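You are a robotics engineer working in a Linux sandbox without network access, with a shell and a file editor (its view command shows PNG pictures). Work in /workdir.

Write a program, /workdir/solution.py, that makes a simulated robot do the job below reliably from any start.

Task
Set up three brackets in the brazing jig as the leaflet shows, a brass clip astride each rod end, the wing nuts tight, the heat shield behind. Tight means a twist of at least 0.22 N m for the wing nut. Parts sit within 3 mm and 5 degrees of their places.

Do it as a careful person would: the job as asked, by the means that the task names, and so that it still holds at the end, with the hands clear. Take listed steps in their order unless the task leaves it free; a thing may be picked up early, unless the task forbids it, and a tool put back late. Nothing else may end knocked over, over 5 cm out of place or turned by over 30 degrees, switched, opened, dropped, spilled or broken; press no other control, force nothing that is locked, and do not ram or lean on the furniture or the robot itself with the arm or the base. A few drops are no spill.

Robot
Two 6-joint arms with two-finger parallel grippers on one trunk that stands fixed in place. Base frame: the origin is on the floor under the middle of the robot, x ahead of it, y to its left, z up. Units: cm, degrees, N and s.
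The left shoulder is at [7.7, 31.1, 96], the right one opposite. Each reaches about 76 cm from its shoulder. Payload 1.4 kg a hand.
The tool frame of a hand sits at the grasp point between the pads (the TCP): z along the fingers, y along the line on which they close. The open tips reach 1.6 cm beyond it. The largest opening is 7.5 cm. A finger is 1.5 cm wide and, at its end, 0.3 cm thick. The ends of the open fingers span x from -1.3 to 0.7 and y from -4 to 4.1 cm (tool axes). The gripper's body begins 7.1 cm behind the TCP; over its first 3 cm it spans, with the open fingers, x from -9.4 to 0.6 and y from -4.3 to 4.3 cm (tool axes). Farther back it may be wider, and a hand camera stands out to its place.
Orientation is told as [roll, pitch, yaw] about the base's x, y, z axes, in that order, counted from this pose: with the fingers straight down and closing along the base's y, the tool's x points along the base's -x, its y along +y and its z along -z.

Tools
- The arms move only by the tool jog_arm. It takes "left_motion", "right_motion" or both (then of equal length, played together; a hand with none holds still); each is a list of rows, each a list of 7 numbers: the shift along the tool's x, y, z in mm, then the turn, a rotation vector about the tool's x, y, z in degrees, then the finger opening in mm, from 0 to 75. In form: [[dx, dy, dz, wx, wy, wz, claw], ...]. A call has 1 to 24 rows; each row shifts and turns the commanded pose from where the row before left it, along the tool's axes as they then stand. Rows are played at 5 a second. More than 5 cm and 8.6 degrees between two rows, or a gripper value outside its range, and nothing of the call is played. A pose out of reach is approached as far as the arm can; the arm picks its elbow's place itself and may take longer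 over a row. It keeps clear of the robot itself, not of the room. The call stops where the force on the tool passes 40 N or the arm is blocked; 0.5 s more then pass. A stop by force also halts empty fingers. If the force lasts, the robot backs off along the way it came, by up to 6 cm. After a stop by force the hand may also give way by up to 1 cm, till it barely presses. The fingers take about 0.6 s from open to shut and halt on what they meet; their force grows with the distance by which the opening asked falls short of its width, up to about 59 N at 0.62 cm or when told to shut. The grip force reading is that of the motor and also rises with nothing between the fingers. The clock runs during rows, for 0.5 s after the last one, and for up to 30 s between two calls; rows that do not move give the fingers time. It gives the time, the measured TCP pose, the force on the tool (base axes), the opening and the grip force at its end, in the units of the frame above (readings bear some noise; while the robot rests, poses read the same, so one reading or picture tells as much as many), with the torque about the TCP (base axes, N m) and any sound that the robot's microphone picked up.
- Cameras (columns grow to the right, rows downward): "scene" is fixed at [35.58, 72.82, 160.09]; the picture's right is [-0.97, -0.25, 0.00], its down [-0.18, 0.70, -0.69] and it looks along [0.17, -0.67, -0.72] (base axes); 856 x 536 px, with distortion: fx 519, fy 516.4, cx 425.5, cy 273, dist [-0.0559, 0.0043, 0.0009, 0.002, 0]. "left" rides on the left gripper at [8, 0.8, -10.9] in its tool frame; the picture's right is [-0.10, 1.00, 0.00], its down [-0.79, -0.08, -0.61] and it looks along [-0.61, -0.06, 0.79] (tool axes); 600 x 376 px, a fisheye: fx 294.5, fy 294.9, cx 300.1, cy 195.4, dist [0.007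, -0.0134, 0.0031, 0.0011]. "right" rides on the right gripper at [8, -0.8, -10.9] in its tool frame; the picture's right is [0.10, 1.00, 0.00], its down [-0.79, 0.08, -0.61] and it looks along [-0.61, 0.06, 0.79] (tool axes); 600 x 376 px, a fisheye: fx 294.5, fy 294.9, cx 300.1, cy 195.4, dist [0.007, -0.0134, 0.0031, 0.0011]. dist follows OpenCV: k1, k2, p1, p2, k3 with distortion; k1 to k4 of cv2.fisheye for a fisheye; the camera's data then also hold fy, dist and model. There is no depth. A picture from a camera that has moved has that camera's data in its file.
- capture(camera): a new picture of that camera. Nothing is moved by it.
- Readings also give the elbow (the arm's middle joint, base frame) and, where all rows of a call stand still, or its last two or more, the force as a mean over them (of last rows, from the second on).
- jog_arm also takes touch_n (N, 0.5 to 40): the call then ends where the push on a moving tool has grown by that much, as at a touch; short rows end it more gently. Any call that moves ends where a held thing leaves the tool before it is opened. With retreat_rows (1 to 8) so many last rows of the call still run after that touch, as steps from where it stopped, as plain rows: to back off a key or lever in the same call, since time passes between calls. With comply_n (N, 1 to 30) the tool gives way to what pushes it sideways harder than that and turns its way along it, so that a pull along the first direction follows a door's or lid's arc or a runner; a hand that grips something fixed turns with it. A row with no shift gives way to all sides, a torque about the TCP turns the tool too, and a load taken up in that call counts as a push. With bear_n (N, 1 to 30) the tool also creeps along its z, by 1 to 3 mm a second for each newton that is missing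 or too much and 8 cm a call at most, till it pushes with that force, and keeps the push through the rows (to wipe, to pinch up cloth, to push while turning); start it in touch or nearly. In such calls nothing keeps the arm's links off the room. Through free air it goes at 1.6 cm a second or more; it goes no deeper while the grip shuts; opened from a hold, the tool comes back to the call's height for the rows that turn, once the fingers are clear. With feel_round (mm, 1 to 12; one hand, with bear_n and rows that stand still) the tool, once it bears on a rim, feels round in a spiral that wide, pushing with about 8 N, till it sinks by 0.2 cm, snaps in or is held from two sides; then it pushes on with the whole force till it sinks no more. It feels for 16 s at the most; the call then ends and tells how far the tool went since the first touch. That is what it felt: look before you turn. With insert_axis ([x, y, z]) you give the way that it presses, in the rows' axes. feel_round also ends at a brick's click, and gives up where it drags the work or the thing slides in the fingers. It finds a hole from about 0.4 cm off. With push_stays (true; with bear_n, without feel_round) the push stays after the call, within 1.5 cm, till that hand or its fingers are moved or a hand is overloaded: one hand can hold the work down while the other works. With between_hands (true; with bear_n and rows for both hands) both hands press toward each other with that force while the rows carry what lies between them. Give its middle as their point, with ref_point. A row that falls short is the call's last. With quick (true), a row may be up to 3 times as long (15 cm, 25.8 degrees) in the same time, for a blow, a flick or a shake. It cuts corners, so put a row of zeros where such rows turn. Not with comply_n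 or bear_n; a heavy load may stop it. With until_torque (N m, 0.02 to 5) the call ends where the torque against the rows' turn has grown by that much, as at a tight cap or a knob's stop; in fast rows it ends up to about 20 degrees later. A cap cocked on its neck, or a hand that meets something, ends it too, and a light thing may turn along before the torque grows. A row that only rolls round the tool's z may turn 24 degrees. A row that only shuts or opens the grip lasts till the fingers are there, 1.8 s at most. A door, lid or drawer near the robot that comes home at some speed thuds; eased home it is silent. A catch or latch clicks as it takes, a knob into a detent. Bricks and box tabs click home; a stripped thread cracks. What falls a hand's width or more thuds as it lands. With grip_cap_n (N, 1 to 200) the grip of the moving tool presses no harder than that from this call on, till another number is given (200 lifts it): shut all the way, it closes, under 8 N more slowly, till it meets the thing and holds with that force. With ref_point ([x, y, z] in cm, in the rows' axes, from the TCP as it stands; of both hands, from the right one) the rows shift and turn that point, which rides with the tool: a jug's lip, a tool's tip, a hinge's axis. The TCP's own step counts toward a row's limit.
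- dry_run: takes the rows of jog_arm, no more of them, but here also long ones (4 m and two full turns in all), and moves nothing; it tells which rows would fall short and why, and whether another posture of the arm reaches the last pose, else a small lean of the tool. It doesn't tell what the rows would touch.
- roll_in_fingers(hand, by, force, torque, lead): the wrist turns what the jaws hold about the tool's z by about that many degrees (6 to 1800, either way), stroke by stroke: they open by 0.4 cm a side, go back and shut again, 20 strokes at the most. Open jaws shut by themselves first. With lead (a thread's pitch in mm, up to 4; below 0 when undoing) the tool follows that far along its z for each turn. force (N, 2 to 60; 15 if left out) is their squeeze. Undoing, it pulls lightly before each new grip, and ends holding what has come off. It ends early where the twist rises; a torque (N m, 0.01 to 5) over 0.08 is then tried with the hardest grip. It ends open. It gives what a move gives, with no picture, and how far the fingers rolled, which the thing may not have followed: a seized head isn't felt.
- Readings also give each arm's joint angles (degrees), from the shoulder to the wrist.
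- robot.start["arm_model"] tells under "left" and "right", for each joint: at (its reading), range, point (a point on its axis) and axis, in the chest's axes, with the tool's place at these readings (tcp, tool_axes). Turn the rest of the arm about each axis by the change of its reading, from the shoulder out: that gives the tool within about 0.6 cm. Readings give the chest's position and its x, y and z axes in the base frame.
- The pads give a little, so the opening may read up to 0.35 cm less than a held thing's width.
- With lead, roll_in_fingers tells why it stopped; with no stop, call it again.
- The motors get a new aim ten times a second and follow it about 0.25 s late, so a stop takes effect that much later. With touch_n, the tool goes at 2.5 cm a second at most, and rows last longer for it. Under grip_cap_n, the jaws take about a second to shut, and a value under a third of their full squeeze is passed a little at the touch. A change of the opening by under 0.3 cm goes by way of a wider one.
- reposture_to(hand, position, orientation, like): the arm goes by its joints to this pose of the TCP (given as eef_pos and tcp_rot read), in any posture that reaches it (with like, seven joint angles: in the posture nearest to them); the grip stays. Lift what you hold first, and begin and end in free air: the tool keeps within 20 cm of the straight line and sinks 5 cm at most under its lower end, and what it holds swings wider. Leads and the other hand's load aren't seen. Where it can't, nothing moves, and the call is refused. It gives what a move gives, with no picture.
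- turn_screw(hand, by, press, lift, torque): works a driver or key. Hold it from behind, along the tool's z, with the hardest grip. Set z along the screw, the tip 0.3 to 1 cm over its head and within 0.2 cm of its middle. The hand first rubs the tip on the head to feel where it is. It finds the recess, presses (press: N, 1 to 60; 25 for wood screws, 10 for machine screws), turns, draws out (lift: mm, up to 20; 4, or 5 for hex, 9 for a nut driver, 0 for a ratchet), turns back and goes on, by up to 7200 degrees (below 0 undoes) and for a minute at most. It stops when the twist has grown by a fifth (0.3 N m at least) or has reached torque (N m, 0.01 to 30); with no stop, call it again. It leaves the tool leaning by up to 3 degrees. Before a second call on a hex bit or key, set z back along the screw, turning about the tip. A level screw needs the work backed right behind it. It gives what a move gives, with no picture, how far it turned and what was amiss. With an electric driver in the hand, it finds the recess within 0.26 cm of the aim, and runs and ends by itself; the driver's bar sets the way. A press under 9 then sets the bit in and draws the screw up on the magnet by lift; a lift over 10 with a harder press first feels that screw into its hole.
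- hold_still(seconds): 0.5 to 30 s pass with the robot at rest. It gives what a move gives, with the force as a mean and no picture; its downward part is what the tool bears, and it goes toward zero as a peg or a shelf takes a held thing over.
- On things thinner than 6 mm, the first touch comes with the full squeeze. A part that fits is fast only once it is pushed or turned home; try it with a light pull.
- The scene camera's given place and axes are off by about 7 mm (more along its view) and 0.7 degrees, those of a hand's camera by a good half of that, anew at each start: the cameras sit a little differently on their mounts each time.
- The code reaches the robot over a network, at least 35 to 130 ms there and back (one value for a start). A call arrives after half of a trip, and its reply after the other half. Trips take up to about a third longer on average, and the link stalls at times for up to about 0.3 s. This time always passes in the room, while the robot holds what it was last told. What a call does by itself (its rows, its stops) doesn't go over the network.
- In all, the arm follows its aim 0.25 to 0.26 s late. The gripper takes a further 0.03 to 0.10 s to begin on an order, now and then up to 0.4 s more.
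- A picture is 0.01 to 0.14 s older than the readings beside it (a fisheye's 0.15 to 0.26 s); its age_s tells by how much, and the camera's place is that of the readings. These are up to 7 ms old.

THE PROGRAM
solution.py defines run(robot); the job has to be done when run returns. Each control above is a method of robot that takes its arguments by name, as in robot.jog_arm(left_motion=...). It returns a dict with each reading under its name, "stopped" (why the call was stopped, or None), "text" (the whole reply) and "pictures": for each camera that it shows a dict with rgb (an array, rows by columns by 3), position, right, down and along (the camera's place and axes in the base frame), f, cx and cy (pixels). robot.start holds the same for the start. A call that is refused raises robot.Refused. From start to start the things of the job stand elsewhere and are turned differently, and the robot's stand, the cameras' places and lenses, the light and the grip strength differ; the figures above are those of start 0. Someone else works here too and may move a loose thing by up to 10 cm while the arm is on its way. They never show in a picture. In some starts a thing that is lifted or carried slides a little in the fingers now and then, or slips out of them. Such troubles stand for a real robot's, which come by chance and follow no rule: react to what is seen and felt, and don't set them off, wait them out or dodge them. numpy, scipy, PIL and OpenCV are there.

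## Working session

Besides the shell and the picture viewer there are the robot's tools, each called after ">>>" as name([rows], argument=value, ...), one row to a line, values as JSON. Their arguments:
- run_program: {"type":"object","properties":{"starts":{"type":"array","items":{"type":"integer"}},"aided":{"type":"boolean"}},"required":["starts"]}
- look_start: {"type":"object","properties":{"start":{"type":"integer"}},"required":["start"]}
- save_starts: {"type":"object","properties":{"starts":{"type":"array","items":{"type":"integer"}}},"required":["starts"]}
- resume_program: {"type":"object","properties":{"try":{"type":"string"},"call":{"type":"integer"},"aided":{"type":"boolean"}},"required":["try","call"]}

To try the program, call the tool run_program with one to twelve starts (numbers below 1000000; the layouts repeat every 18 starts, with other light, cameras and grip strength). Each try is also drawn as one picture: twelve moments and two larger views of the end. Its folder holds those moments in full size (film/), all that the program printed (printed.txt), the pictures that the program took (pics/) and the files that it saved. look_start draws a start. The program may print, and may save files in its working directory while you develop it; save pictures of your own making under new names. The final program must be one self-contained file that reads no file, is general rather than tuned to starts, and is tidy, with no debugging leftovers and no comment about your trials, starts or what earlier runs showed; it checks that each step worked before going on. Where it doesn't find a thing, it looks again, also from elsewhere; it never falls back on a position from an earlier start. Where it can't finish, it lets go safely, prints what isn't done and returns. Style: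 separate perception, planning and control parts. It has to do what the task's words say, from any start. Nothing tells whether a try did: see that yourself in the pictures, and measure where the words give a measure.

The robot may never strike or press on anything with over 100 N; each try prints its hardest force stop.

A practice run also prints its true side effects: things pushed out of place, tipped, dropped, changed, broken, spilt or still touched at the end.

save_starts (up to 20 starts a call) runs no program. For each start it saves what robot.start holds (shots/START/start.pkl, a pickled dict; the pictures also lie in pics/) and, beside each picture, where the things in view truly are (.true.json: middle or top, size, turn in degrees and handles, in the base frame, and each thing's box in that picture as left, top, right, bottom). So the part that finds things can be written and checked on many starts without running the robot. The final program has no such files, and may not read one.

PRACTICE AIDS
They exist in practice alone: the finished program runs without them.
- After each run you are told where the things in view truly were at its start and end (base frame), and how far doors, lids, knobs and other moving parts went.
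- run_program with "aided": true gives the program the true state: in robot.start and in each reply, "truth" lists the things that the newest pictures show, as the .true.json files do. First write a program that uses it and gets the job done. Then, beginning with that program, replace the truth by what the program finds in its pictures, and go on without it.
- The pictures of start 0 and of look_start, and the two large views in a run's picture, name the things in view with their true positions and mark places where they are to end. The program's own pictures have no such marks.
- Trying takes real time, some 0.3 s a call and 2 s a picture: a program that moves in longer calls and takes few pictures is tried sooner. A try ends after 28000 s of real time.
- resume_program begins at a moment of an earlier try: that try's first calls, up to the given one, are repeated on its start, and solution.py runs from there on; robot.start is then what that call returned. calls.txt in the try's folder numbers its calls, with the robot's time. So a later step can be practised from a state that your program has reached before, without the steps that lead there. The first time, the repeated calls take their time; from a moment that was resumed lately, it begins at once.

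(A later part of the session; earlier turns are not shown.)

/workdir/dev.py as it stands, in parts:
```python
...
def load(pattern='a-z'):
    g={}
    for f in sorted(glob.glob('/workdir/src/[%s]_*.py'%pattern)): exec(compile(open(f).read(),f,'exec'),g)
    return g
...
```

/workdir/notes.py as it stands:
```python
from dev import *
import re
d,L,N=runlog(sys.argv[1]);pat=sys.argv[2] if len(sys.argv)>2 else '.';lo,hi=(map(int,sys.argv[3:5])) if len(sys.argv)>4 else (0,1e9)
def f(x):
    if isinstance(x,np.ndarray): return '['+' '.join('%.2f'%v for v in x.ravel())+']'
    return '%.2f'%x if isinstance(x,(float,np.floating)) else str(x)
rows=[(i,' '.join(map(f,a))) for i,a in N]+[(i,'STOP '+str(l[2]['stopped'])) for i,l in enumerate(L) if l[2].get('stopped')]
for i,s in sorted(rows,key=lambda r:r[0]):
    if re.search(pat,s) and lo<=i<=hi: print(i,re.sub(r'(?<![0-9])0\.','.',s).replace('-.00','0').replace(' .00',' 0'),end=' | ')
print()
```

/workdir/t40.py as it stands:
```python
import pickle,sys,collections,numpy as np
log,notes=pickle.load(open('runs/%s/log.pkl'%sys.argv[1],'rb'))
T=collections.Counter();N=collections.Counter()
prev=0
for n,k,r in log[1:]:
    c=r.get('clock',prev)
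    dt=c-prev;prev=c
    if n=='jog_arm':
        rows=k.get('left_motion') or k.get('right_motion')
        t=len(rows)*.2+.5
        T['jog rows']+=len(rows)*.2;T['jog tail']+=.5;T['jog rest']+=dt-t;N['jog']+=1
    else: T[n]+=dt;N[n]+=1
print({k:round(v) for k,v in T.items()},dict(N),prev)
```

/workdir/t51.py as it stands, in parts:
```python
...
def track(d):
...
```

```bash
cd /workdir && python3 notes.py 038_start198 '^(?!fix|sink|choose|STOP.*torque)' 1590 1846; echo; python3 notes.py 038_start198 '^(nut|stroke)' 1279 1590
```

```text
1590 nut [.03 -.01 -.01 .28 .03 151.94] .25 | 1590 saved 1590 | 1590 leg nut 2 right 6.82 [50.60 -30.37 75.90] 39.90 1.70 | 1603 grip nut 1.70 1.58 34.30 [.04 -.24 -.02 -1.12 -.56 -2.21] | 1606 wider nut .62 .75 [.05 0 -.06 .71 -1.03 -3.08] | 1606 held nut .75 [.63 0 1.81 3.22 -140.58 -.41] | 1606 resync [.02 -4.78 7.12 -4.04 -.44 2.72] | 1610 held nut .70 [.63 0 1.82 3.84 -140.17 -.19] | 1613 held nut .71 [.64 .01 1.81 3.97 -140.14 -.06] | 1613 miss [.13 .03 1.41] [-.20 .06 0] | 1618 held nut .68 [.64 .01 1.82 4.03 -140.41 .08] | 1618 down [.16 -.01 .11 -.21 -.43 .07] | 1618 twist 84 | 1624 sits nut [.00 0 .08 .06 -.18 -2.87] | 1624 saved 1624 | 1628 nut [.03 -.01 .73 .18 -.61 146.45] .41 | 1630 stroke 3.66 -34.30 .20 | 1634 stroke 1.49 -35.48 .13 | 1638 stroke 1.49 -35.68 .10 | 1642 stroke 3.75 -34.78 .11 | 1646 nut [.03 0 .62 .35 .01 53.18] .30 | 1648 stroke 1.49 -35.66 .13 | 1652 stroke 1.49 -37.82 .11 | 1656 stroke 3.75 -35.26 .12 | 1660 stroke 1.49 -35.41 .13 | 1664 nut [.02 0 .46 .07 -.43 133.64] .27 | 1666 stroke 1.49 -35.93 .10 | 1670 stroke 3.75 -34.46 .17 | 1674 stroke 1.49 -36.98 .11 | 1678 stroke 1.46 -35.62 .08 | 1682 nut [.01 -.01 .25 .42 -.46 164.86] .40 | 1684 stroke 3.75 -33.96 .14 | 1688 stroke 1.49 -35.45 .14 |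 1692 stroke 1.49 -35.84 .11 | 1696 stroke 3.75 -35.07 .12 | 1700 nut [.02 0 .11 .22 -.04 53.14] .16 | 1702 stroke 1.49 -34.68 .12 | 1706 stroke 1.46 -35.00 -.36 | 1707 stroke 1.46 -35.25 .30 | 1711 stroke 3.75 61.45 -.66 | 1712 stroke .93 -36.97 -.04 | 1716 stroke 0 -41.66 .04 | 1720 nut [.02 0 -.01 .36 -.01 91.38] .31 | 1722 stroke 0 -41.55 .09 | 1726 stroke 0 -41.63 .08 | 1730 stroke 0 -41.52 .07 | 1734 stroke 0 -41.73 .07 | 1738 nut [.02 0 .01 .27 -.09 91.12] .22 | 1740 stroke 0 -41.35 .07 | 1744 stroke 0 -41.51 .08 | 1748 stroke 0 -41.45 .06 | 1752 stroke 0 -41.53 .08 | 1756 nut [.03 0 0 .25 .05 91.56] .23 | 1758 stroke 0 -41.33 .06 | 1762 stroke 0 -41.75 .07 | 1766 stroke 0 -35.29 .06 | 1770 stroke 0 -32.22 -.06 | 1774 nut [.03 0 .02 -.05 -.04 91.34] .08 | 1776 stroke 0 -31.64 .11 | 1780 stroke 0 -41.47 .09 | 1784 stroke 0 -32.11 .05 | 1788 stroke 0 -35.21 .07 | 1792 nut [.02 0 .02 .16 -.21 91.49] .17 | 1794 stroke 0 -34.36 .04 | 1798 stroke 0 -32.56 .04 | 1802 stroke 0 -37.07 .06 | 1806 stroke 0 -36.25 .09 | 1810 nut [.02 0 .01 .19 -.22 91.69] .19 | 1812 stroke 0 -33.00 .05 | 1816 stroke 0 -33.22 -.22 | 1820 stroke 0 -37.33 .10 | 1824 stroke 0 -33.55 .11 | 1828 nut [.02 0 0 .23 -.13 91.80] .19 | 1830 stroke 0 -36.68 .08 | 1833 resync [.41 -2.59 1.27 -2.47 -4.27 -1.93] | 1838 sits clip [-.12 .01 0 -.13 -.16 -.20] | 1838 sits clip [.09 .01 0 -.07 -.05 .11] | 1841 sits clip [.17 -.08 .01 -1.68 -.67 -.68] | 1841 sits clip [.16 0 0 .04 .04 -.06] | 1846 sits clip [.17 .02 0 -.10 0 -.01] | 1846 sits clip [.00 -.02 0 -.08 .06 .25] | 1846 amiss [] | 1846 saved 1846 | 

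1283 nut [.00 0 .73 -.21 -.08 105.22] .19 | 1285 stroke 3.69 -72.54 .11 | 1289 stroke 1.49 -70.06 .11 | 1293 stroke 1.49 -72.90 .05 | 1297 stroke 3.75 -72.22 .09 | 1301 nut [.01 -.01 .56 .28 -.15 21.88] .23 | 1303 stroke 1.55 -70.00 .11 | 1307 stroke 3.60 -73.28 .09 | 1311 stroke 1.46 -69.86 .11 | 1315 stroke 3.63 -73.34 .10 | 1319 nut [.01 -.01 .43 .10 -.14 -2.45] .11 | 1321 stroke 1.46 -71.88 .15 | 1325 stroke 1.49 -71.03 .11 | 1329 stroke 3.75 -72.39 .11 | 1333 stroke 1.46 -69.01 .09 | 1337 nut [.00 -.01 .27 -.15 -.04 93.91] .16 | 1339 stroke 1.49 -70.66 .11 | 1343 stroke 3.75 -72.24 .10 | 1347 stroke 1.46 -69.59 .13 | 1351 stroke .31 -71.46 .11 | 1355 nut [.00 -.01 .10 -.34 -.18 106.24] .32 | 1357 stroke 3.72 -72.29 .14 | 1361 stroke 1.46 -69.97 .11 | 1365 stroke .31 -64.72 .03 | 1366 stroke .37 -67.36 .58 | 1370 stroke 3.75 -24.82 -.26 | 1371 stroke 3.75 -26.40 -.30 | 1376 nut [0 0 -.03 0 -.18 53.86] .11 | 1451 nut [.03 -.01 .75 .78 -.54 161.67] .65 | 1453 stroke 3.75 -14.71 .19 | 1457 stroke 1.58 -15.28 .19 | 1461 stroke 3.75 -16.00 .18 | 1465 stroke 1.58 -14.94 .12 | 1469 nut [.02 0 .63 .50 -.60 168.71] .50 | 1471 stroke 3.75 -15.38 .22 | 1475 stroke 1.55 -14.42 .14 | 1479 stroke 3.72 -15.32 .13 | 1483 stroke 1.52 -17.04 .15 | 1487 nut [.02 0 .51 .10 .30 -2.23] .34 | 1489 stroke 3.66 -15.14 .18 | 1493 stroke 1.46 -17.17 .16 | 1497 stroke .31 -15.78 0 | 1501 stroke 3.75 -15.19 .15 | 1505 nut [.02 0 .40 .34 .15 73.43] .35 | 1507 stroke 1.58 -15.27 .15 | 1511 stroke 3.72 -14.37 .19 | 1515 stroke 1.46 -17.93 .18 | 1519 stroke .31 -17.67 .08 | 1523 nut [.01 0 .31 -.39 .11 153.61] .31 | 1525 stroke 3.75 -15.07 .17 | 1529 stroke 1.43 -14.67 .13 | 1533 stroke .31 -16.19 .04 | 1537 stroke 3.75 -15.29 .15 | 1541 nut [.02 0 .23 .18 -.07 73.93] .13 | 1543 stroke 1.55 -16.29 .15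 | 1547 stroke 3.72 -14.88 .20 | 1551 stroke 1.46 -15.86 .13 | 1555 stroke .31 -16.11 .08 | 1559 nut [.01 0 .12 -.07 -.42 157.80] .22 | 1561 stroke 3.75 -14.22 .21 | 1565 stroke .28 -15.87 .06 | 1569 stroke 3.75 -14.09 .18 | 1573 stroke 1.46 -17.02 .58 | 1577 nut [.01 -.01 0 .26 .22 3.47] .32 | 1579 stroke .34 -11.87 .24 | 1580 stroke .34 -12.63 .48 | 1584 stroke 3.72 64.47 -.57 | 1585 stroke 3.72 58.63 -.71 | 1590 nut [.03 -.01 -.01 .28 .03 151.94] .25 | 
```

```bash
cd /workdir && cat > t55.py <<'E'
from t51 import *
d='runs/'+sys.argv[1];lo,hi=int(sys.argv[2]),int(sys.argv[3])
log,notes=pickle.load(open(d+'/log.pkl','rb'))
T={t[0]:t for t in track(d)}
np.set_printoptions(precision=1)
for i in range(lo,hi):
    n,k,r=log[i]
    if n=='capture': continue
    s='left' if 'left_motion' in k or k.get('hand')=='left' else 'right' if n!='hold_still' else s
    extra=[l for l in r['text'].split('\n') if not l.startswith(('left_','right_','clock','chest')) and 'joints allow' not in l]
    print(i,n[:4],len(k.get(s+'_motion',[])),np.array(r[s+'_eef_pos']),*( (T[i][3],T[i][2]-T[i][3]) if i in T else ()),r[s+'_gripper_width'],r[s+'_moment'][2],str(extra)[:200])
E
python3 t55.py 038_start198 1701 1724; python3 t55.py 038_start198 1603 1608;python3 t55.py 038_start198 245 279
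```

```text
1701 jog_ 5 [ 61.  -17.8  84.9] [  2.3  59.4  53.5  44.4  48.2 -54.5] [-0.1  0.5  0.4 -1.3  0.9 -0.5] 6.04 -0.07 []
1702 jog_ 11 [ 60.8 -16.9  85. ] [ 23.7  56.   60.8  36.  -46.9  46.1] [ 0.1 -0.   0.7  0.5 -1.7  4. ] 1.49 0.12 []
1703 jog_ 2 [ 60.5 -17.   84.9] [ 23.8  55.9  61.1  36.8 -48.1  49.7] [-0.   0.1  0.3 -0.3 -0.5  0.5] 5.98 0.1 []
1704 jog_ 11 [ 61.8 -17.7  87. ] [  2.5  59.   49.6  46.7  47.1 -52.9] [-0.2 -0.4  1.5  0.6  1.1 -1.3] 5.98 -0.06 []
1705 jog_ 5 [ 61.2 -17.7  84.8] [  2.4  59.8  53.1  43.9  47.9 -54.1] [-0.1  0.   1.  -1.   0.9 -0.8] 5.98 -0.07 []
1706 jog_ 11 [ 60.8 -17.1  85. ] 1.46 -0.36 ['stopped in row 11 (right hand): the torque grew by the amount asked; the commanded pose is now the measured one']
1707 jog_ 2 [ 60.8 -17.   85. ] [ 23.5  55.3  62.1  34.7 -46.9  46. ] [ 0.1  0.9 -1.1  2.2 -1.6  4.3] 1.46 0.3 []
1708 jog_ 2 [ 60.6 -17.   84.7] [ 23.6  55.5  62.3  35.  -47.   47.4] [ 0.1  0.7 -1.4  1.9 -1.5  2.9] 6.04 0.05 []
1709 jog_ 10 [ 61.3 -17.7  86.3] [  2.4  62.4  44.2  52.7  48.1 -55.4] [-0.1 -3.7  7.  -5.4  0.2  1.1] 6.04 -0.08 []
1710 jog_ 5 [ 60.7 -17.6  84.3] [  2.4  62.1  49.4  48.8  48.9 -56.2] [-0.1 -2.8  4.8 -6.  -0.1  2.6] 6.04 0.0 []
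1711 jog_ 11 [ 61.4 -17.8  84.1] 3.75 -0.66 ['stopped in row 4 (right hand): the torque grew by the amount asked; the commanded pose is now the measured one']
1712 jog_ 21 [ 60.5 -15.9  85.1] [ 24.1  51.8  68.8  27.7 -44.1  44.6] [-0.4  4.5 -7.8  9.1 -4.4  5.6] 0.93 -0.04 []
1713 jog_ 2 [ 61.3 -16.7  85.9] [ 23.6  51.9  68.2  26.6 -46.8  45.2] [ 0.   4.3 -7.2 10.3 -1.7  5.1] 6.01 0.09 []
1714 jog_ 11 [ 62.3 -17.5  87.7] [  2.4  59.6  47.9  47.1  49.3 -56.7] [-0.  -0.9  3.4  0.1 -1.1  2.5] 6.01 -0.12 []
1715 jog_ 7 [ 62.2 -17.5  86.2] [  2.2  60.1  50.3  44.8  50.  -58. ] [ 0.1 -0.8  3.9 -2.  -2.4  4.4] 6.01 0.01 []
1716 jog_ 11 [ 62.3 -15.9  86.5] [ 23.6  51.7  68.3  22.6 -45.1  42.7] [ 0.1  4.6 -7.3 14.2 -3.4  7.6] 0.0 0.04 []
1717 jog_ 2 [ 61.5 -16.6  86.1] [ 23.6  51.7  68.6  25.4 -46.9  45.3] [ 0.1  4.6 -7.6 11.4 -1.7  5. ] 6.04 0.09 []
1718 jog_ 11 [ 62.2 -17.5  87.8] [  2.2  59.2  48.5  47.1  49.8 -57.4] [ 0.2 -0.5  2.7  0.1 -1.5  3.2] 6.04 -0.09 []
1719 hold 0 [ 62.  -17.6  87.7] 6.04 -0.07 []
1721 jog_ 6 [ 62.  -17.4  85.9] [  2.3  60.4  50.4  44.9  50.4 -58.2] [-0.1 -0.5  3.3 -1.9 -2.5  4.5] 6.04 0.05 []
1722 jog_ 11 [ 62.3 -16.   86.5] [ 23.5  51.4  68.8  22.2 -45.   42.5] [ 0.2  4.5 -7.3 14.2 -3.6  7.6] 0.0 0.09 []
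1723 jog_ 2 [ 61.5 -16.6  86.1] [ 23.6  51.5  69.   24.8 -46.7  45.1] [ 0.1  4.5 -7.4 11.6 -1.8  5. ] 6.04 0.05 []
1603 jog_ 2 [ 49.4 -30.8  76.5] [ -10.2   61.5   64.7   71.4   37.9 -108.9] [ 0.2 -4.3  7.7 -5.8 -0.5  4. ] 1.58 0.02 []
1604 jog_ 5 [ 50.2 -30.9  78.6] [ -10.2   63.6   56.1   79.9   38.  -111. ] [ 0.  -4.8  7.2 -4.  -0.4  2.8] 1.58 -0.05 []
1605 hold 0 [ 50.2 -30.9  78.6] 1.58 -0.07 []
1607 repo 0 [ 50.2 -30.9  78.6] 1.58 0.02 []
245 jog_ 23 [59.8  4.8 85.7] [ 39.2  69.7  33.6  36.  -31.4  26.1] [-0.1  0.9 -1.6 -0.6 -0.7  0.3] 5.33 0.13 []
246 hold 0 [59.9  4.9 85.7] 5.33 0.07 []
248 jog_ 4 [59.8  5.1 83.6] [ 39.4  75.   26.8  39.3 -31.5  26.5] [ 0.1  0.2 -1.4 -0.6 -0.9  0.2] 5.33 0.09 []
249 hold 0 [60.   5.2 83.8] 5.33 0.06 []
251 jog_ 24 [ 69.3 -36.1  78.8] [-6.2 63.9 61.1  8.5  3.8 -4.1] [ 0.   0.2  0.4 -1.8  0.5 -0.5] 5.33 -0.07 []
252 jog_ 1 [ 69.4 -36.1  78.4] [-6.2 64.4 61.2  7.8  3.9 -4.1] [ 0.   0.1  0.5 -1.6  0.4 -0.4] 5.33 -0.07 []
253 hold 0 [ 69.5 -36.1  78.4] 5.33 -0.07 []
255 jog_ 5 [ 68.6 -37.   76.5] [-7.2 65.1 64.3  4.4  4.5 -5. ] [-0.   0.5 -0.3 -1.1  0.2 -0.4] 5.33 -0.03 []
256 hold 0 [ 68.7 -37.   76.5] 5.33 -0.08 []
258 jog_ 3 [ 68.6 -37.1  75.7] [-7.3 66.1 64.2  3.6  4.5 -5.1] [ 0.   0.4 -0.4 -1.   0.3 -0.4] 5.33 -0.07 []
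259 jog_ 2 [ 68.7 -37.1  75.6] [-7.3 66.4 63.8  3.5  4.4 -5.1] [-0.1  0.4 -0.4 -0.7  0.4 -0.4] 5.33 -0.06 []
260 jog_ 2 [ 68.9 -37.2  75.6] [-7.4 66.7 63.4  3.4  4.5 -5.2] [-0.   0.3 -0.1 -0.7  0.4 -0.4] 5.33 -0.06 []
261 jog_ 2 [ 68.8 -37.2  75.5] [-7.4 66.6 63.8  2.9  4.5 -5.2] [-0.   0.3 -0.  -0.6  0.4 -0.3] 5.33 -0.06 []
262 jog_ 2 [ 68.9 -37.2  75.5] [-7.4 66.5 64.4  1.8  4.5 -5.3] [ 0.   0.3 -0.3  0.2  0.3 -0.3] 5.33 -0.1 []
263 jog_ 2 [ 68.9 -37.3  75.5] [-7.4 66.4 64.6  1.6  4.6 -5.3] [ 0.1  0.2  0.   0.1  0.3 -0.3] 5.33 -0.07 []
264 jog_ 2 [ 68.9 -37.2  75.5] [-7.4 66.2 65.6  0.3  4.6 -5.3] [ 0.   0.3 -0.4  1.1  0.2 -0.3] 5.33 -0.05 []
265 jog_ 2 [ 68.9 -37.2  75.5] [-7.4 66.2 65.5  0.3  4.6 -5.3] [ 0.1  0.1  0.1  0.7  0.2 -0.3] 5.33 -0.09 []
266 jog_ 2 [ 68.9 -37.2  75.4] [-7.3 66.1 66.2 -0.6  4.6 -5.3] [ 0.   0.   0.   1.2  0.1 -0.3] 5.33 -0.04 []
267 jog_ 2 [ 68.9 -37.2  75.5] [-7.4 65.8 67.  -1.4  4.6 -5.3] [ 0.   0.2 -0.3  1.7  0.2 -0.3] 5.33 -0.1 []
268 jog_ 2 [ 68.9 -37.2  75.4] [-7.4 65.7 67.3 -1.9  4.7 -5.3] [ 0.   0.1 -0.2  1.8  0.1 -0.2] 5.33 -0.07 []
269 jog_ 2 [ 68.8 -37.2  75.4] [-7.4 65.6 67.7 -2.4  4.6 -5.3] [ 0.   0.2 -0.2  2.   0.2 -0.3] 5.33 -0.07 []
270 jog_ 2 [ 68.8 -37.1  75.4] [-7.3 65.5 68.1 -2.9  4.6 -5.2] [-0.   0.2 -0.3  2.3  0.2 -0.3] 5.33 -0.07 []
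271 jog_ 2 [ 68.8 -37.1  75.4] [-7.3 65.6 68.1 -2.9  4.6 -5.2] [-0.1  0.1 -0.   2.1  0.3 -0.4] 5.33 -0.06 []
272 hold 0 [ 68.8 -37.1  75.3] 5.33 -0.05 []
274 jog_ 1 [ 68.9 -37.1  75.4] [-7.3 65.4 68.5 -3.6  4.6 -5.2] [ 0.   0.1 -0.4  0.7 -0.   0. ] 5.33 0.02 []
275 jog_ 2 [ 68.9 -37.1  75.4] [-7.3 65.5 68.3 -3.4  4.5 -5.2] [ 0.   0.  -0.2  0.4  0.1 -0. ] 6.54 -0.01 []
276 jog_ 5 [ 68.7 -37.1  77.5] [-7.4 62.4 69.2 -0.9  4.7 -5.4] [ 0.  -0.3 -0.7  1.3  0.4 -0.4] 6.54 -0.02 []
277 hold 0 [ 68.6 -37.1  77.5] 6.54 -0.04 []
```

```bash
cd /workdir && python3 t40.py 038_start199; python3 t40.py 038_start198; nproc; python3 notes.py 038_start199 '^(?!fix)' 626 786 | cut -c1-7000; python3 notes.py 038_start199 '^(?!fix|sink)' 349 384;python3 notes.py 038_start199 '^(?!fix|sink)' 826 884
```

```text
{'reposture_to': 39, 'jog rows': 1064, 'jog tail': 393, 'jog rest': 460, 'hold_still': 272, 'capture': 0} {'reposture_to': 32, 'jog': 786, 'hold_still': 261, 'capture': 261} 2228.5
{'reposture_to': 26, 'jog rows': 1492, 'jog tail': 584, 'jog rest': 582, 'hold_still': 403, 'capture': 0} {'reposture_to': 31, 'jog': 1167, 'hold_still': 371, 'capture': 371} 3086.3
2
626 choose strap .91 .91 0 | 626 sits strap [-.02 -.01 .01 .02 -.01 -.36] | 626 saved 626 | 626 leg strap 1 right 6.41 [54.93 -45.96 74.68] 41.76 6.38 | 635 sink [-.15 .02 .78] -.07 | 636 sink [-.10 0 .18] .03 | 637 sink [-.02 .06 -.07] -.01 | 638 grip strap 6.38 6.38 25.50 [.06 0 .05 -.06 0 -.18] | 641 held strap .80 [.57 -.01 1.78 0 -139.56 .04] | 645 wider strap .33 .83 [-.05 -.01 -.25 .13 3.37 -.07] | 645 held strap .83 [.76 -.02 1.95 .01 -136.20 .19] | 648 held strap .83 [.76 -.02 1.96 -.15 -136.34 .31] | 648 miss [.03 -.03 2.73] [.28 .07 -.39] | 649 sink [.17 .04 2.27] .57 | 650 sink [.02 0 2.03] .63 | 651 sink [.02 .06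 1.66] .71 | 652 sink [.04 -.01 1.09] .84 | 654 held strap .86 [.75 -.02 1.96 -.36 -136.61 .44] | 654 down [.02 -.07 1.18 .40 -.48 -.14] | 657 held strap .85 [.75 -.02 1.97 -.48 -136.38 .37] | 660 held strap .84 [.75 -.02 1.97 -.60 -136.33 .52] | 660 miss [0 .05 2.88] [-.04 .16 .04] | 661 sink [-.03 .07 2.55] .15 | 662 sink [.08 .04 1.99] .44 | 663 sink [.07 0 1.70] .60 | 664 sink [.07 .02 1.10] .70 | 665 sink [.07 .03 .58] .88 | 667 held strap .86 [.74 -.02 1.96 -.73 -136.55 .63] | 667 down [.07 .02 .62 .54 -.88 .26] | 670 held strap .85 [.75 -.02 1.97 -.87 -136.40 .63] | 673 held strap .84 [.75 -.02 1.97 -.99 -136.37 .78] | 673 miss [.02 -.01 2.79] [-.31 .16 .30] | 674 sink [-.06 -.02 2.48] .08 | 675 sink [.03 .07 2.13] .50 | 676 sink [.15 .18 1.80] .63 | 677 sink [.23 .08 1.16] .69 | 678 sink [.16 .15 .63] .85 | 680 held strap .87 [.74 -.01 1.97 -1.10 -136.59 .86] | 680 down [.06 -.05 .61 .68 -1.43 .38] | 683 held strap .84 [.73 -.01 1.98 -1.17 -136.89 .88] | 686 held strap .84 [.75 -.01 1.98 -1.25 -136.50 .98] | 686 miss [-.10 -.02 3.10] [-.12 .26 -.03] | 687 sink [-.07 -.09 2.36] -.04 | 688 sink [-.06 -.02 2.24] -.16 | 689 sink [.15 .15 1.99] .13 | 690 sink [.17 .15 2.00] .14 | 691 sink [.31 .21 2.00] .14 | 692 sink [.30 .23 2.03] .17 | 693 sink [.23 .19 2.08] .22 | 694 sink [.10 .14 2.07] .21 | 695 sink [.09 .17 2.00] .59 | 696 sink [.07 .14 1.92] .81 | 698 held strap .84 [.75 -.01 1.98 -1.36 -136.30 1.05] | 698 down [.19 .22 2.02 1.55 -1.83 .02] | 701 held strap .85 [.75 -.02 1.97 -1.60 -136.42 .99] | 704 held strap .80 [.75 -.02 1.97 -1.66 -136.50 1.05] | 704 miss [-.24 .22 2.36] [-.39 .14 -.01] | 705 sink [-.18 .18 2.36] 0 | 706 sink [-.05 .01 2.37] .01 | 707 sink [.10 .04 2.19] .49 | 708 sink [.03 .09 1.88] .49 | 709 sink [0 .03 1.32] .62 | 710 sink [-.01 .02 .85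] .86 | 712 held strap .87 [.74 -.01 1.97 -1.68 -136.63 1.11] | 712 down [.07 -.12 .91 .54 -.14 .30] | 715 held strap .85 [.75 -.01 1.98 -1.65 -136.29 1.21] | 718 held strap .85 [.75 -.01 1.98 -1.69 -136.30 1.25] | 718 miss [-.08 .05 2.95] [-.25 .07 -.12] | 719 sink [-.04 .03 2.62] .22 | 720 sink [-.02 .13 1.99] .52 | 721 sink [.15 .02 1.97] .49 | 722 sink [.14 .08 1.98] .50 | 723 sink [.41 .08 1.93] .90 | 725 held strap .84 [.75 -.01 1.98 -1.72 -136.27 1.28] | 725 down [.29 .19 2.01 .46 -1.84 -.39] | 728 held strap .86 [.73 -.02 1.98 -1.89 -136.78 1.22] | 732 held strap .83 [.81 -.02 2.00 -1.86 -135.97 1.17] | 735 held strap .83 [.83 -.02 2.00 -1.93 -135.72 1.18] | 735 miss [-.26 .04 .75] [-.01 .51 .22] | 736 sink [-.22 .12 .27] -.08 | 737 sink [.09 .01 .37] .02 | 738 sink [.22 -.02 .14] .17 | 739 sink [.28 -.05 .19] .22 | 740 sink [.31 -.02 .21] .24 | 741 sink [.32 -.10 .26] .28 | 742 sink [.11 .02 .28] .31 | 743 sink [.08 0 .25] .55 | 744 sink [.03 .01 .16] .77 | 745 sink [.01 .02 .11] 1.02 | 747 held strap .84 [.83 -.02 2.00 -2.02 -135.88 1.19] | 747 down [-.12 .35 .15 -.28 -2.76 .11] | 752 trouble a strap would not go in | 752 leg strap 1 right 6.41 [54.87 -45.63 74.81] 42.24 6.38 | 759 sink [-.10 -.03 1.38] -.04 | 760 sink [-.03 .02 .76] -.01 | 761 sink [.04 .03 .17] .10 | 762 sink [.07 .02 .02] .14 | 763 grip strap 6.38 6.41 30.00 [-.02 -.02 .04 .30 -.26 -.58] | 766 held strap .79 [.72 -.01 1.88 .12 -138.96 .13] | 770 held strap .80 [.76 -.02 1.89 .12 -137.47 .11] | 773 held strap .84 [.75 -.02 1.90 .11 -137.46 .14] | 773 miss [-.18 -.09 2.63] [-.22 .34 -.30] | 774 sink [-.03 -.02 2.74] .34 | 775 sink [.13 .13 1.99] .62 | 776 sink [-.02 .01 1.62] .26 | 777 sink [.05 -.05 1.14] .48 | 778 sink [-.03 .04 .57] .61 | 779 sink [.01 .03 .02] .66 | 781 held strap .84 [.75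 -.03 1.91 .10 -137.36 .15] | 781 down [.08 .04 .08 .28 -.18 -.29] | 786 choose strap .87 .89 .04 | 786 sits strap [.05 .05 .02 -.02 -.09 -.59] | 786 saved 786 | 
349 choose clip .86 .86 .02 | 349 sits clip [.01 .06 0 -.40 .06 -.62] | 349 saved 349 | 349 leg clip 3 left 8.47 [56.60 29.02 75.31] 14.94 1.00 | 352 other clip .85 .89 6.65 | 358 grip clip 1.00 .95 24.90 [-.28 -.06 .10 .26 -.30 -.04] | 361 held clip .83 [.22 .01 1.68 .01 -164.43 .03] | 364 held clip .87 [.21 .01 1.68 0 -163.88 .06] | 367 held clip .89 [.21 .01 1.68 0 -163.23 .05] | 367 miss [.18 .06 1.15] [.18 .65 .60] | 376 held clip .83 [.21 .01 1.68 .02 -163.21 .05] | 376 down [.14 -.03 .10 -.07 .04 .66] | 380 choose clip .91 .88 .01 | 380 sits clip [.27 -.01 0 -.01 .11 .21] | 383 choose clip .81 .88 .03 | 383 sits clip [.25 -.03 0 -.09 -.04 -.51] | 383 trouble a clip does not sit right | 383 leg clip 3 left 10.47 [49.48 6.56 82.62] 15.05 1.00 | 
826 choose strap .89 .91 .03 | 826 sits strap [.08 0 .03 0 -.03 -.25] | 826 saved 826 | 826 leg nut 0 left 6.89 [41.26 -28.68 75.90] 50.03 1.70 | 842 grip nut 1.70 1.62 19.70 [-.36 -.07 .39 .48 -1.58 .40] | 845 held nut .69 [.88 -.01 1.19 162.18 -.04 -78.09] | 848 held nut .69 [.85 0 1.21 162.48 -.11 -77.44] | 851 wider nut .37 .65 [.39 .03 -.09 -.08 -1.67 3.31] | 851 held nut .65 [1.24 -.01 .85 160.29 -3.87 -79.29] | 851 miss [-.47 .36 1.13] [.09 -1.50 3.18] | 854 held nut .61 [1.29 -.01 .80 160.28 -4.08 -78.73] | 854 miss [-.22 -.10 1.12] [-.45 .20 -.21] | 866 wider nut .49 .59 [.16 0 .06 -.47 -.33 1.40] | 866 held nut .59 [1.33 -.01 .67 159.23 -5.45 -78.79] | 866 down [.00 0 .36 -.40 2.30 .91] | 869 wider nut .58 .77 [-1.02 .07 .02 .12 -2.80 4.34] | 869 held nut .77 [.76 -.02 1.39 155.77 -10.43 -81.93] | 872 held nut .80 [.69 -.02 1.50 155.46 -11.52 -82.14] | 872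 miss [.08 -.03 1.06] [.08 -.55 .44] | 877 wider nut .50 .61 [.22 .01 -.02 -.58 .37 .25] | 877 held nut .61 [.86 -.04 1.28 155.14 -11.28 -81.66] | 877 down [.15 0 .09 -.29 .51 .45] | 877 twist 77 | 883 choose nut .70 .68 -.02 | 883 sits nut [-.02 -.02 .11 .38 .23 -4.74] | 883 saved 883 | 
```

```bash
cd /workdir && for d in runs/*; do r=$(grep -h '^real' $d/printed.txt 2>/dev/null | tail -1); c=$(tail -1 $d/calls.txt 2>/dev/null | cut -c1-40); echo "$d $r :: $c :: $(stat -c %y $d/printed.txt 2>/dev/null | cut -c12-19)"; done; ps aux --sort=-%cpu | head -8 | cut -c1-200; free -g
```

```text
runs/002_start0  :: 32 35.4 s jog_arm :: 06:16:27
runs/003_start8  :: 105 119.0 s jog_arm :: 06:22:23
runs/004_start8  :: 58 83.1 s jog_arm :: 06:24:40
runs/005_start3  :: 141 189.7 s dry_run :: 06:37:07
runs/005_start8  :: 141 188.0 s dry_run :: 06:37:09
runs/006_start0  :: 2 2.3 s reposture_to :: 06:54:42
runs/006_start3  :: 2 2.3 s reposture_to :: 06:54:43
runs/006_start5  :: 2 2.3 s reposture_to :: 06:54:42
runs/006_start8  :: 2 1.9 s reposture_to :: 06:54:42
runs/007_start0  :: 220 315.5 s jog_arm :: 07:00:23
runs/007_start8  :: 220 306.0 s jog_arm :: 07:00:17
runs/008_start3 real 155 cpu 3 calls 131 :: 130 144.4 s jog_arm :: 07:28:10
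runs/008_start6 real 153 cpu 3 calls 131 :: 130 137.4 s jog_arm :: 07:28:08
runs/009_start16 real 94 cpu 2 calls 47 :: 46 74.3 s jog_arm :: 07:55:44
runs/009_start2 real 92 cpu 2 calls 47 :: 46 72.1 s jog_arm :: 07:55:41
runs/009_start3 real 94 cpu 2 calls 47 :: 46 74.4 s jog_arm :: 07:55:44
runs/009_start9 real 93 cpu 2 calls 47 :: 46 71.9 s jog_arm :: 07:55:40
runs/010_start0 real 1341 cpu 257 calls 614 :: 613 1095.8 s reposture_to :: 08:25:29
runs/010_start8 real 761 cpu 174 calls 321 :: 320 614.1 s reposture_to :: 08:15:52
runs/011_start8 real 77 cpu 4 calls 48 :: 95 149.7 s capture :: 08:34:20
runs/012_start8 real 96 cpu 0 calls 85 :: 84 101.4 s jog_arm :: 08:38:15
runs/013_start8 real 0 cpu 0 calls 1 :: 2 2.5 s reposture_to :: 08:40:12
runs/014_start8 real 103 cpu 0 calls 76 :: 75 83.2 s reposture_to :: 08:42:47
runs/015_start0 real 364 cpu 34 calls 118 :: 117 177.4 s jog_arm :: 08:52:40
runs/015_start17 real 1292 cpu 91 calls 432 :: 431 627.3 s reposture_to :: 09:08:08
runs/015_start8 real 1101 cpu 76 calls 384 :: 383 526.4 s jog_arm :: 09:04:58
runs/016_start8 real 157 cpu 6 calls 65 :: 357 525.3 s capture :: 09:38:22
runs/017_start8 real 118 cpu 2 calls 40 :: 332 466.6 s capture :: 09:42:04
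runs/018_start8 real 128 cpu 5 calls 38 :: 363 530.2 s capture :: 09:55:58
runs/019_start8 real 113 cpu 8 calls 39 :: 380 540.6 s jog_arm :: 10:00:33
runs/020_start8 real 86 cpu 3 calls 68 :: 409 564.9 s capture :: 11:56:20
runs/021_start8 real 15 cpu 1 calls 8 :: 349 505.1 s jog_arm :: 12:00:48
runs/022_start8 real 109 cpu 7 calls 34 :: 375 569.2 s capture :: 12:03:41
runs/023_start8 real 223 cpu 10 calls 76 :: 417 641.9 s jog_arm :: 12:09:04
runs/024_start8 real 47 cpu 1 calls 22 :: 417 643.1 s jog_arm :: 12:14:22
runs/025_start10 real 107 cpu 10 calls 39 :: 38 64.5 s capture :: 12:22:31
runs/026_start16  ::  :: 
runs/027_start10 real 82 cpu 0 calls 31 :: 56 104.4 s capture :: 12:42:08
runs/028_start10 real 424 cpu 51 calls 179 :: 178 296.0 s reposture_to :: 13:20:43
runs/028_start8 real 339 cpu 47 calls 136 :: 135 241.8 s reposture_to :: 13:19:18
runs/029_start101 real 2456 cpu 351 calls 955 :: 954 1667.1 s reposture_to :: 14:07:42
runs/029_start120 real 3116 cpu 482 calls 1217 :: 1216 2203.9 s reposture_to :: 14:18:41
runs/030_start12 real 477 cpu 48 calls 152 :: 151 260.1 s reposture_to :: 15:08:35
runs/030_start3 real 874 cpu 81 calls 300 :: 299 465.8 s reposture_to :: 15:15:12
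runs/031_start13 real 2669 cpu 346 calls 912 :: 911 1691.8 s reposture_to :: 16:29:19
runs/031_start3 real 2966 cpu 241 calls 1110 :: 1109 1856.3 s reposture_to :: 16:34:17
runs/033_start4 real 2772 cpu 261 calls 1212 :: 1211 1513.9 s capture :: 18:07:22
runs/033_start7 real 1828 cpu 190 calls 722 :: 721 1032.1 s capture :: 17:51:40
runs/034_start7 real 433 cpu 71 calls 151 :: 285 532.3 s jog_arm :: 18:37:32
runs/035_start7 real 136 cpu 19 calls 61 :: 195 323.4 s jog_arm :: 18:44:28
runs/036_start7 real 101 cpu 20 calls 33 :: 167 296.0 s jog_arm :: 18:50:49
runs/037_start3 real 380 cpu 38 calls 140 :: 139 249.1 s capture :: 18:59:34
runs/037_start6 real 397 cpu 36 calls 150 :: 149 249.2 s capture :: 18:59:53
runs/038_start198 real 5348 cpu 342 calls 1941 :: 1940 3086.3 s reposture_to :: 20:30:41
runs/038_start199 real 3960 cpu 401 calls 1341 :: 1340 2228.5 s reposture_to :: 20:07:36
USER       PID %CPU %MEM    VSZ   RSS TTY      STAT START   TIME COMMAND
agent    10007  4.5  0.0   5804  3088 ?        S    20:41   0:00 bash /dev/fd/3
root      4921  0.3  0.0      0     0 ?        I    11:52   1:41 [kdamond.0]
root         1  0.2  0.3  67500 14504 ?        S<Ll 06:07   2:29 /process_api --firecracker-init --addr 0.0.0.0:2024 --max-ws-buffer-size 32768 --block-local-connections --log-vsock-port 5002 --contro
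root        43  0.0  0.0      0     0 ?        SN   06:07   0:07 [khugepaged]
root      8303  0.0  0.0      0     0 ?        I    18:07   0:01 [kworker/0:0-cgroup_pidlist_destroy]
root      9552  0.0  0.0      0     0 ?        I    20:09   0:00 [kworker/1:0-events]
               total        used        free      shared  buff/cache   available
Mem:               3           0           3           0           0           3
Swap:              0           0           0
```

```bash
cd /workdir && cp -r src bak/src_2045 && sed -n 1,110p src/a_geometry.py; cat sim0.py
```

```text
import collections
import copy
import functools
import itertools
import math

import cv2
import numpy as np
from scipy.optimize import linprog
from scipy.spatial import ConvexHull
from scipy.spatial.transform import Rotation

# =============================================================================
# Geometry (cm and degrees; a pose is a 4 x 4 matrix)
# =============================================================================

X, Y, Z = np.eye(3)


def rot(axis, degrees):
    """Rotation matrix about a unit axis."""
    x, y, z = axis
    k = np.array([[0, -z, y], [z, 0, -x], [-y, x, 0]], float)
    angle = math.radians(degrees)
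    return np.eye(3) + math.sin(angle) * k + (1 - math.cos(angle)) * k @ k


def pose(place=(0, 0, 0), turn=None):
    out = np.eye(4)
    out[:3, 3] = place
    if turn is not None:
        out[:3, :3] = turn
    return out


def flat_pose(x, y, z, yaw=0.0):
    return pose((x, y, z), rot(Z, yaw))


def inverse(a):
    return pose(-a[:3, :3].T @ a[:3, 3], a[:3, :3].T)


def carry(a, points):
    """The points of a frame, seen from the frame in which it has the pose a."""
    return np.asarray(points, float) @ a[:3, :3].T + a[:3, 3]


def shifted(a, shift):
    return pose(a[:3, 3] + shift, a[:3, :3])


def turned(a, turn, pivot):
    """The pose a after a turn about a point, both given in the outer frame."""
    return pose(pivot + turn @ (a[:3, 3] - pivot), turn @ a[:3, :3])


def step_pose(step):
    """Pose from a shift and a rotation vector in degrees."""
    angle = np.linalg.norm(step[3:])
    return pose(step[:3], rot(np.asarray(step[3:]) / angle, angle) if angle > 1e-9 else None)


def pose_step(a):
    return np.r_[a[:3, 3], Rotation.from_matrix(a[:3, :3]).as_rotvec(degrees=True)]


def adjoint(a):
    """Takes a small step in the axes of a pose to the same motion in the axes of the outer frame."""
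    out = np.zeros((6, 6))
    out[:3, :3] = out[3:, 3:] = a[:3, :3]
    out[:3, 3:] = np.radians(np.cross(a[:3, 3], a[:3, :3].T).T)
    return out


def spread_of(shift, turn):
    """Covariance of a step, from standard deviations (one or three each) of its shift and turn."""
    return np.diag(np.r_[np.broadcast_to(shift, 3), np.broadcast_to(turn, 3)].astype(float) ** 2)


def between(a, b, share):
    """The pose at a share of the straight way from a to b."""
    return a @ step_pose(pose_step(inverse(a) @ b) * share)


def distance(a, b):
    return float(np.linalg.norm(a[:3, 3] - b[:3, 3]))


def angle_between(a, b):
    return math.degrees(math.acos(np.clip((np.trace(a[:3, :3].T @ b[:3, :3]) - 1) / 2, -1, 1)))


def yaw_of(a):
    return math.degrees(math.atan2(a[1, 0], a[0, 0]))


def tilt_of(a):
    return math.degrees(math.acos(np.clip(a[2, 2], -1, 1)))


def wrap(degrees, period=360.0):
    return (degrees + period / 2) % period - period / 2


def unit(v):
    v = np.asarray(v, float)
    return v / np.maximum(np.linalg.norm(v, axis=-1, keepdims=True), 1e-12)


from dev import *
globals().update(load('a-f'))
JIG=pickle.load(open('jigs.pkl','rb'));JIG[6]=np.array([55,5.5,81.2])
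K={'sheet offcut':'sheet','brass clip':'clip','heat shield':'shield','bent rod':'rod','clamp strap':'strap'}
def world(n):
    st,tr=shot(n);W=World(st);S=spread_of(.01,.01)
    rods=[x for x in tr if x['name']=='bent rod'];JIG[n]=np.r_[np.array(rods[1]['centre'][:2])+(-7,33),81.2]
    W.add('jig',pose(JIG[n]),S)
    sh=[x for x in tr if x['name']=='heat shield'][0];B=flat_pose(*sh['centre'][:2],BOARD,sh['yaw']+90)@pose((-13,0,0));W.add('sheet board',B,S)
    rods=[x for x in tr if x['name']=='bent rod'];R=flat_pose(*rods[1]['centre'][:2],BOARD,rods[1]['yaw']+92)@pose((-7.4,0,0));W.add('rod board',R,S)
    for t in tr:
        k=K.get(t['name'])
        if k in(None,'clip'): continue
        p=flat_pose(*t['centre'][:2],t['foot_top_z'][0],t['yaw']+90)
        if k=='strap' and t['tilt']:
            if t['tilt']==90: p=p@pose((-.69,0,1),rot(Y,90))
            else: p=W.terrain().rest(SHAPES[k],shifted(p,Z))
        W.add(k,p,S)
    for x in(-11,-3.5,4):
        for y in(-4.2,-9): W.add('clip',B@flat_pose(x,y,0,x*.9+7),S)
    for y,a in((7.5,0),(0,20),(-7.5,40)): W.add('nut',R@flat_pose(-12.5,y,0,a+90),S)
    return W
if __name__=='__main__':
  for n in map(int,sys.argv[1:]):
    W=world(n);t0=time.time();out=[]
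    for kind in('sheet','rod','clip','strap','nut'):
        txt=kind+':'
        for i,seat in enumerate(seats(kind)):
            seat=W.jig.pose@seat
            free=[t for t in W.all(kind) if t.seat is None]
            if not free: break
            for th in sorted(free,key=lambda t:t.centre[0]):
              s=''
              for k in range(4):
                c=Carrier(W,th);leg=c.plan(seat,False)
                if leg is None or leg.cost>12: leg=c.plan(seat,True)
                if leg is None: s+='X';break
                g=inverse(th.pose)@leg.tool;skew=angle_between(g,leg.grasp.tool)
                s+='%s%.0f'%(leg.side[0],180-tilt_of(leg.tool))+('s%.0f'%skew if skew>1 else '')+('/%.0f'%leg.cost if k==0 else '')
                th.local=leg.goal
                if distance(leg.goal,seat)<.1: th.seat=i;break
              txt+=' '+s
              if th.seat is not None: break
        out.append(txt)
    print(n,JIG[n][:2],' | '.join(out),'%.0fs'%(time.time()-t0),flush=True)
```

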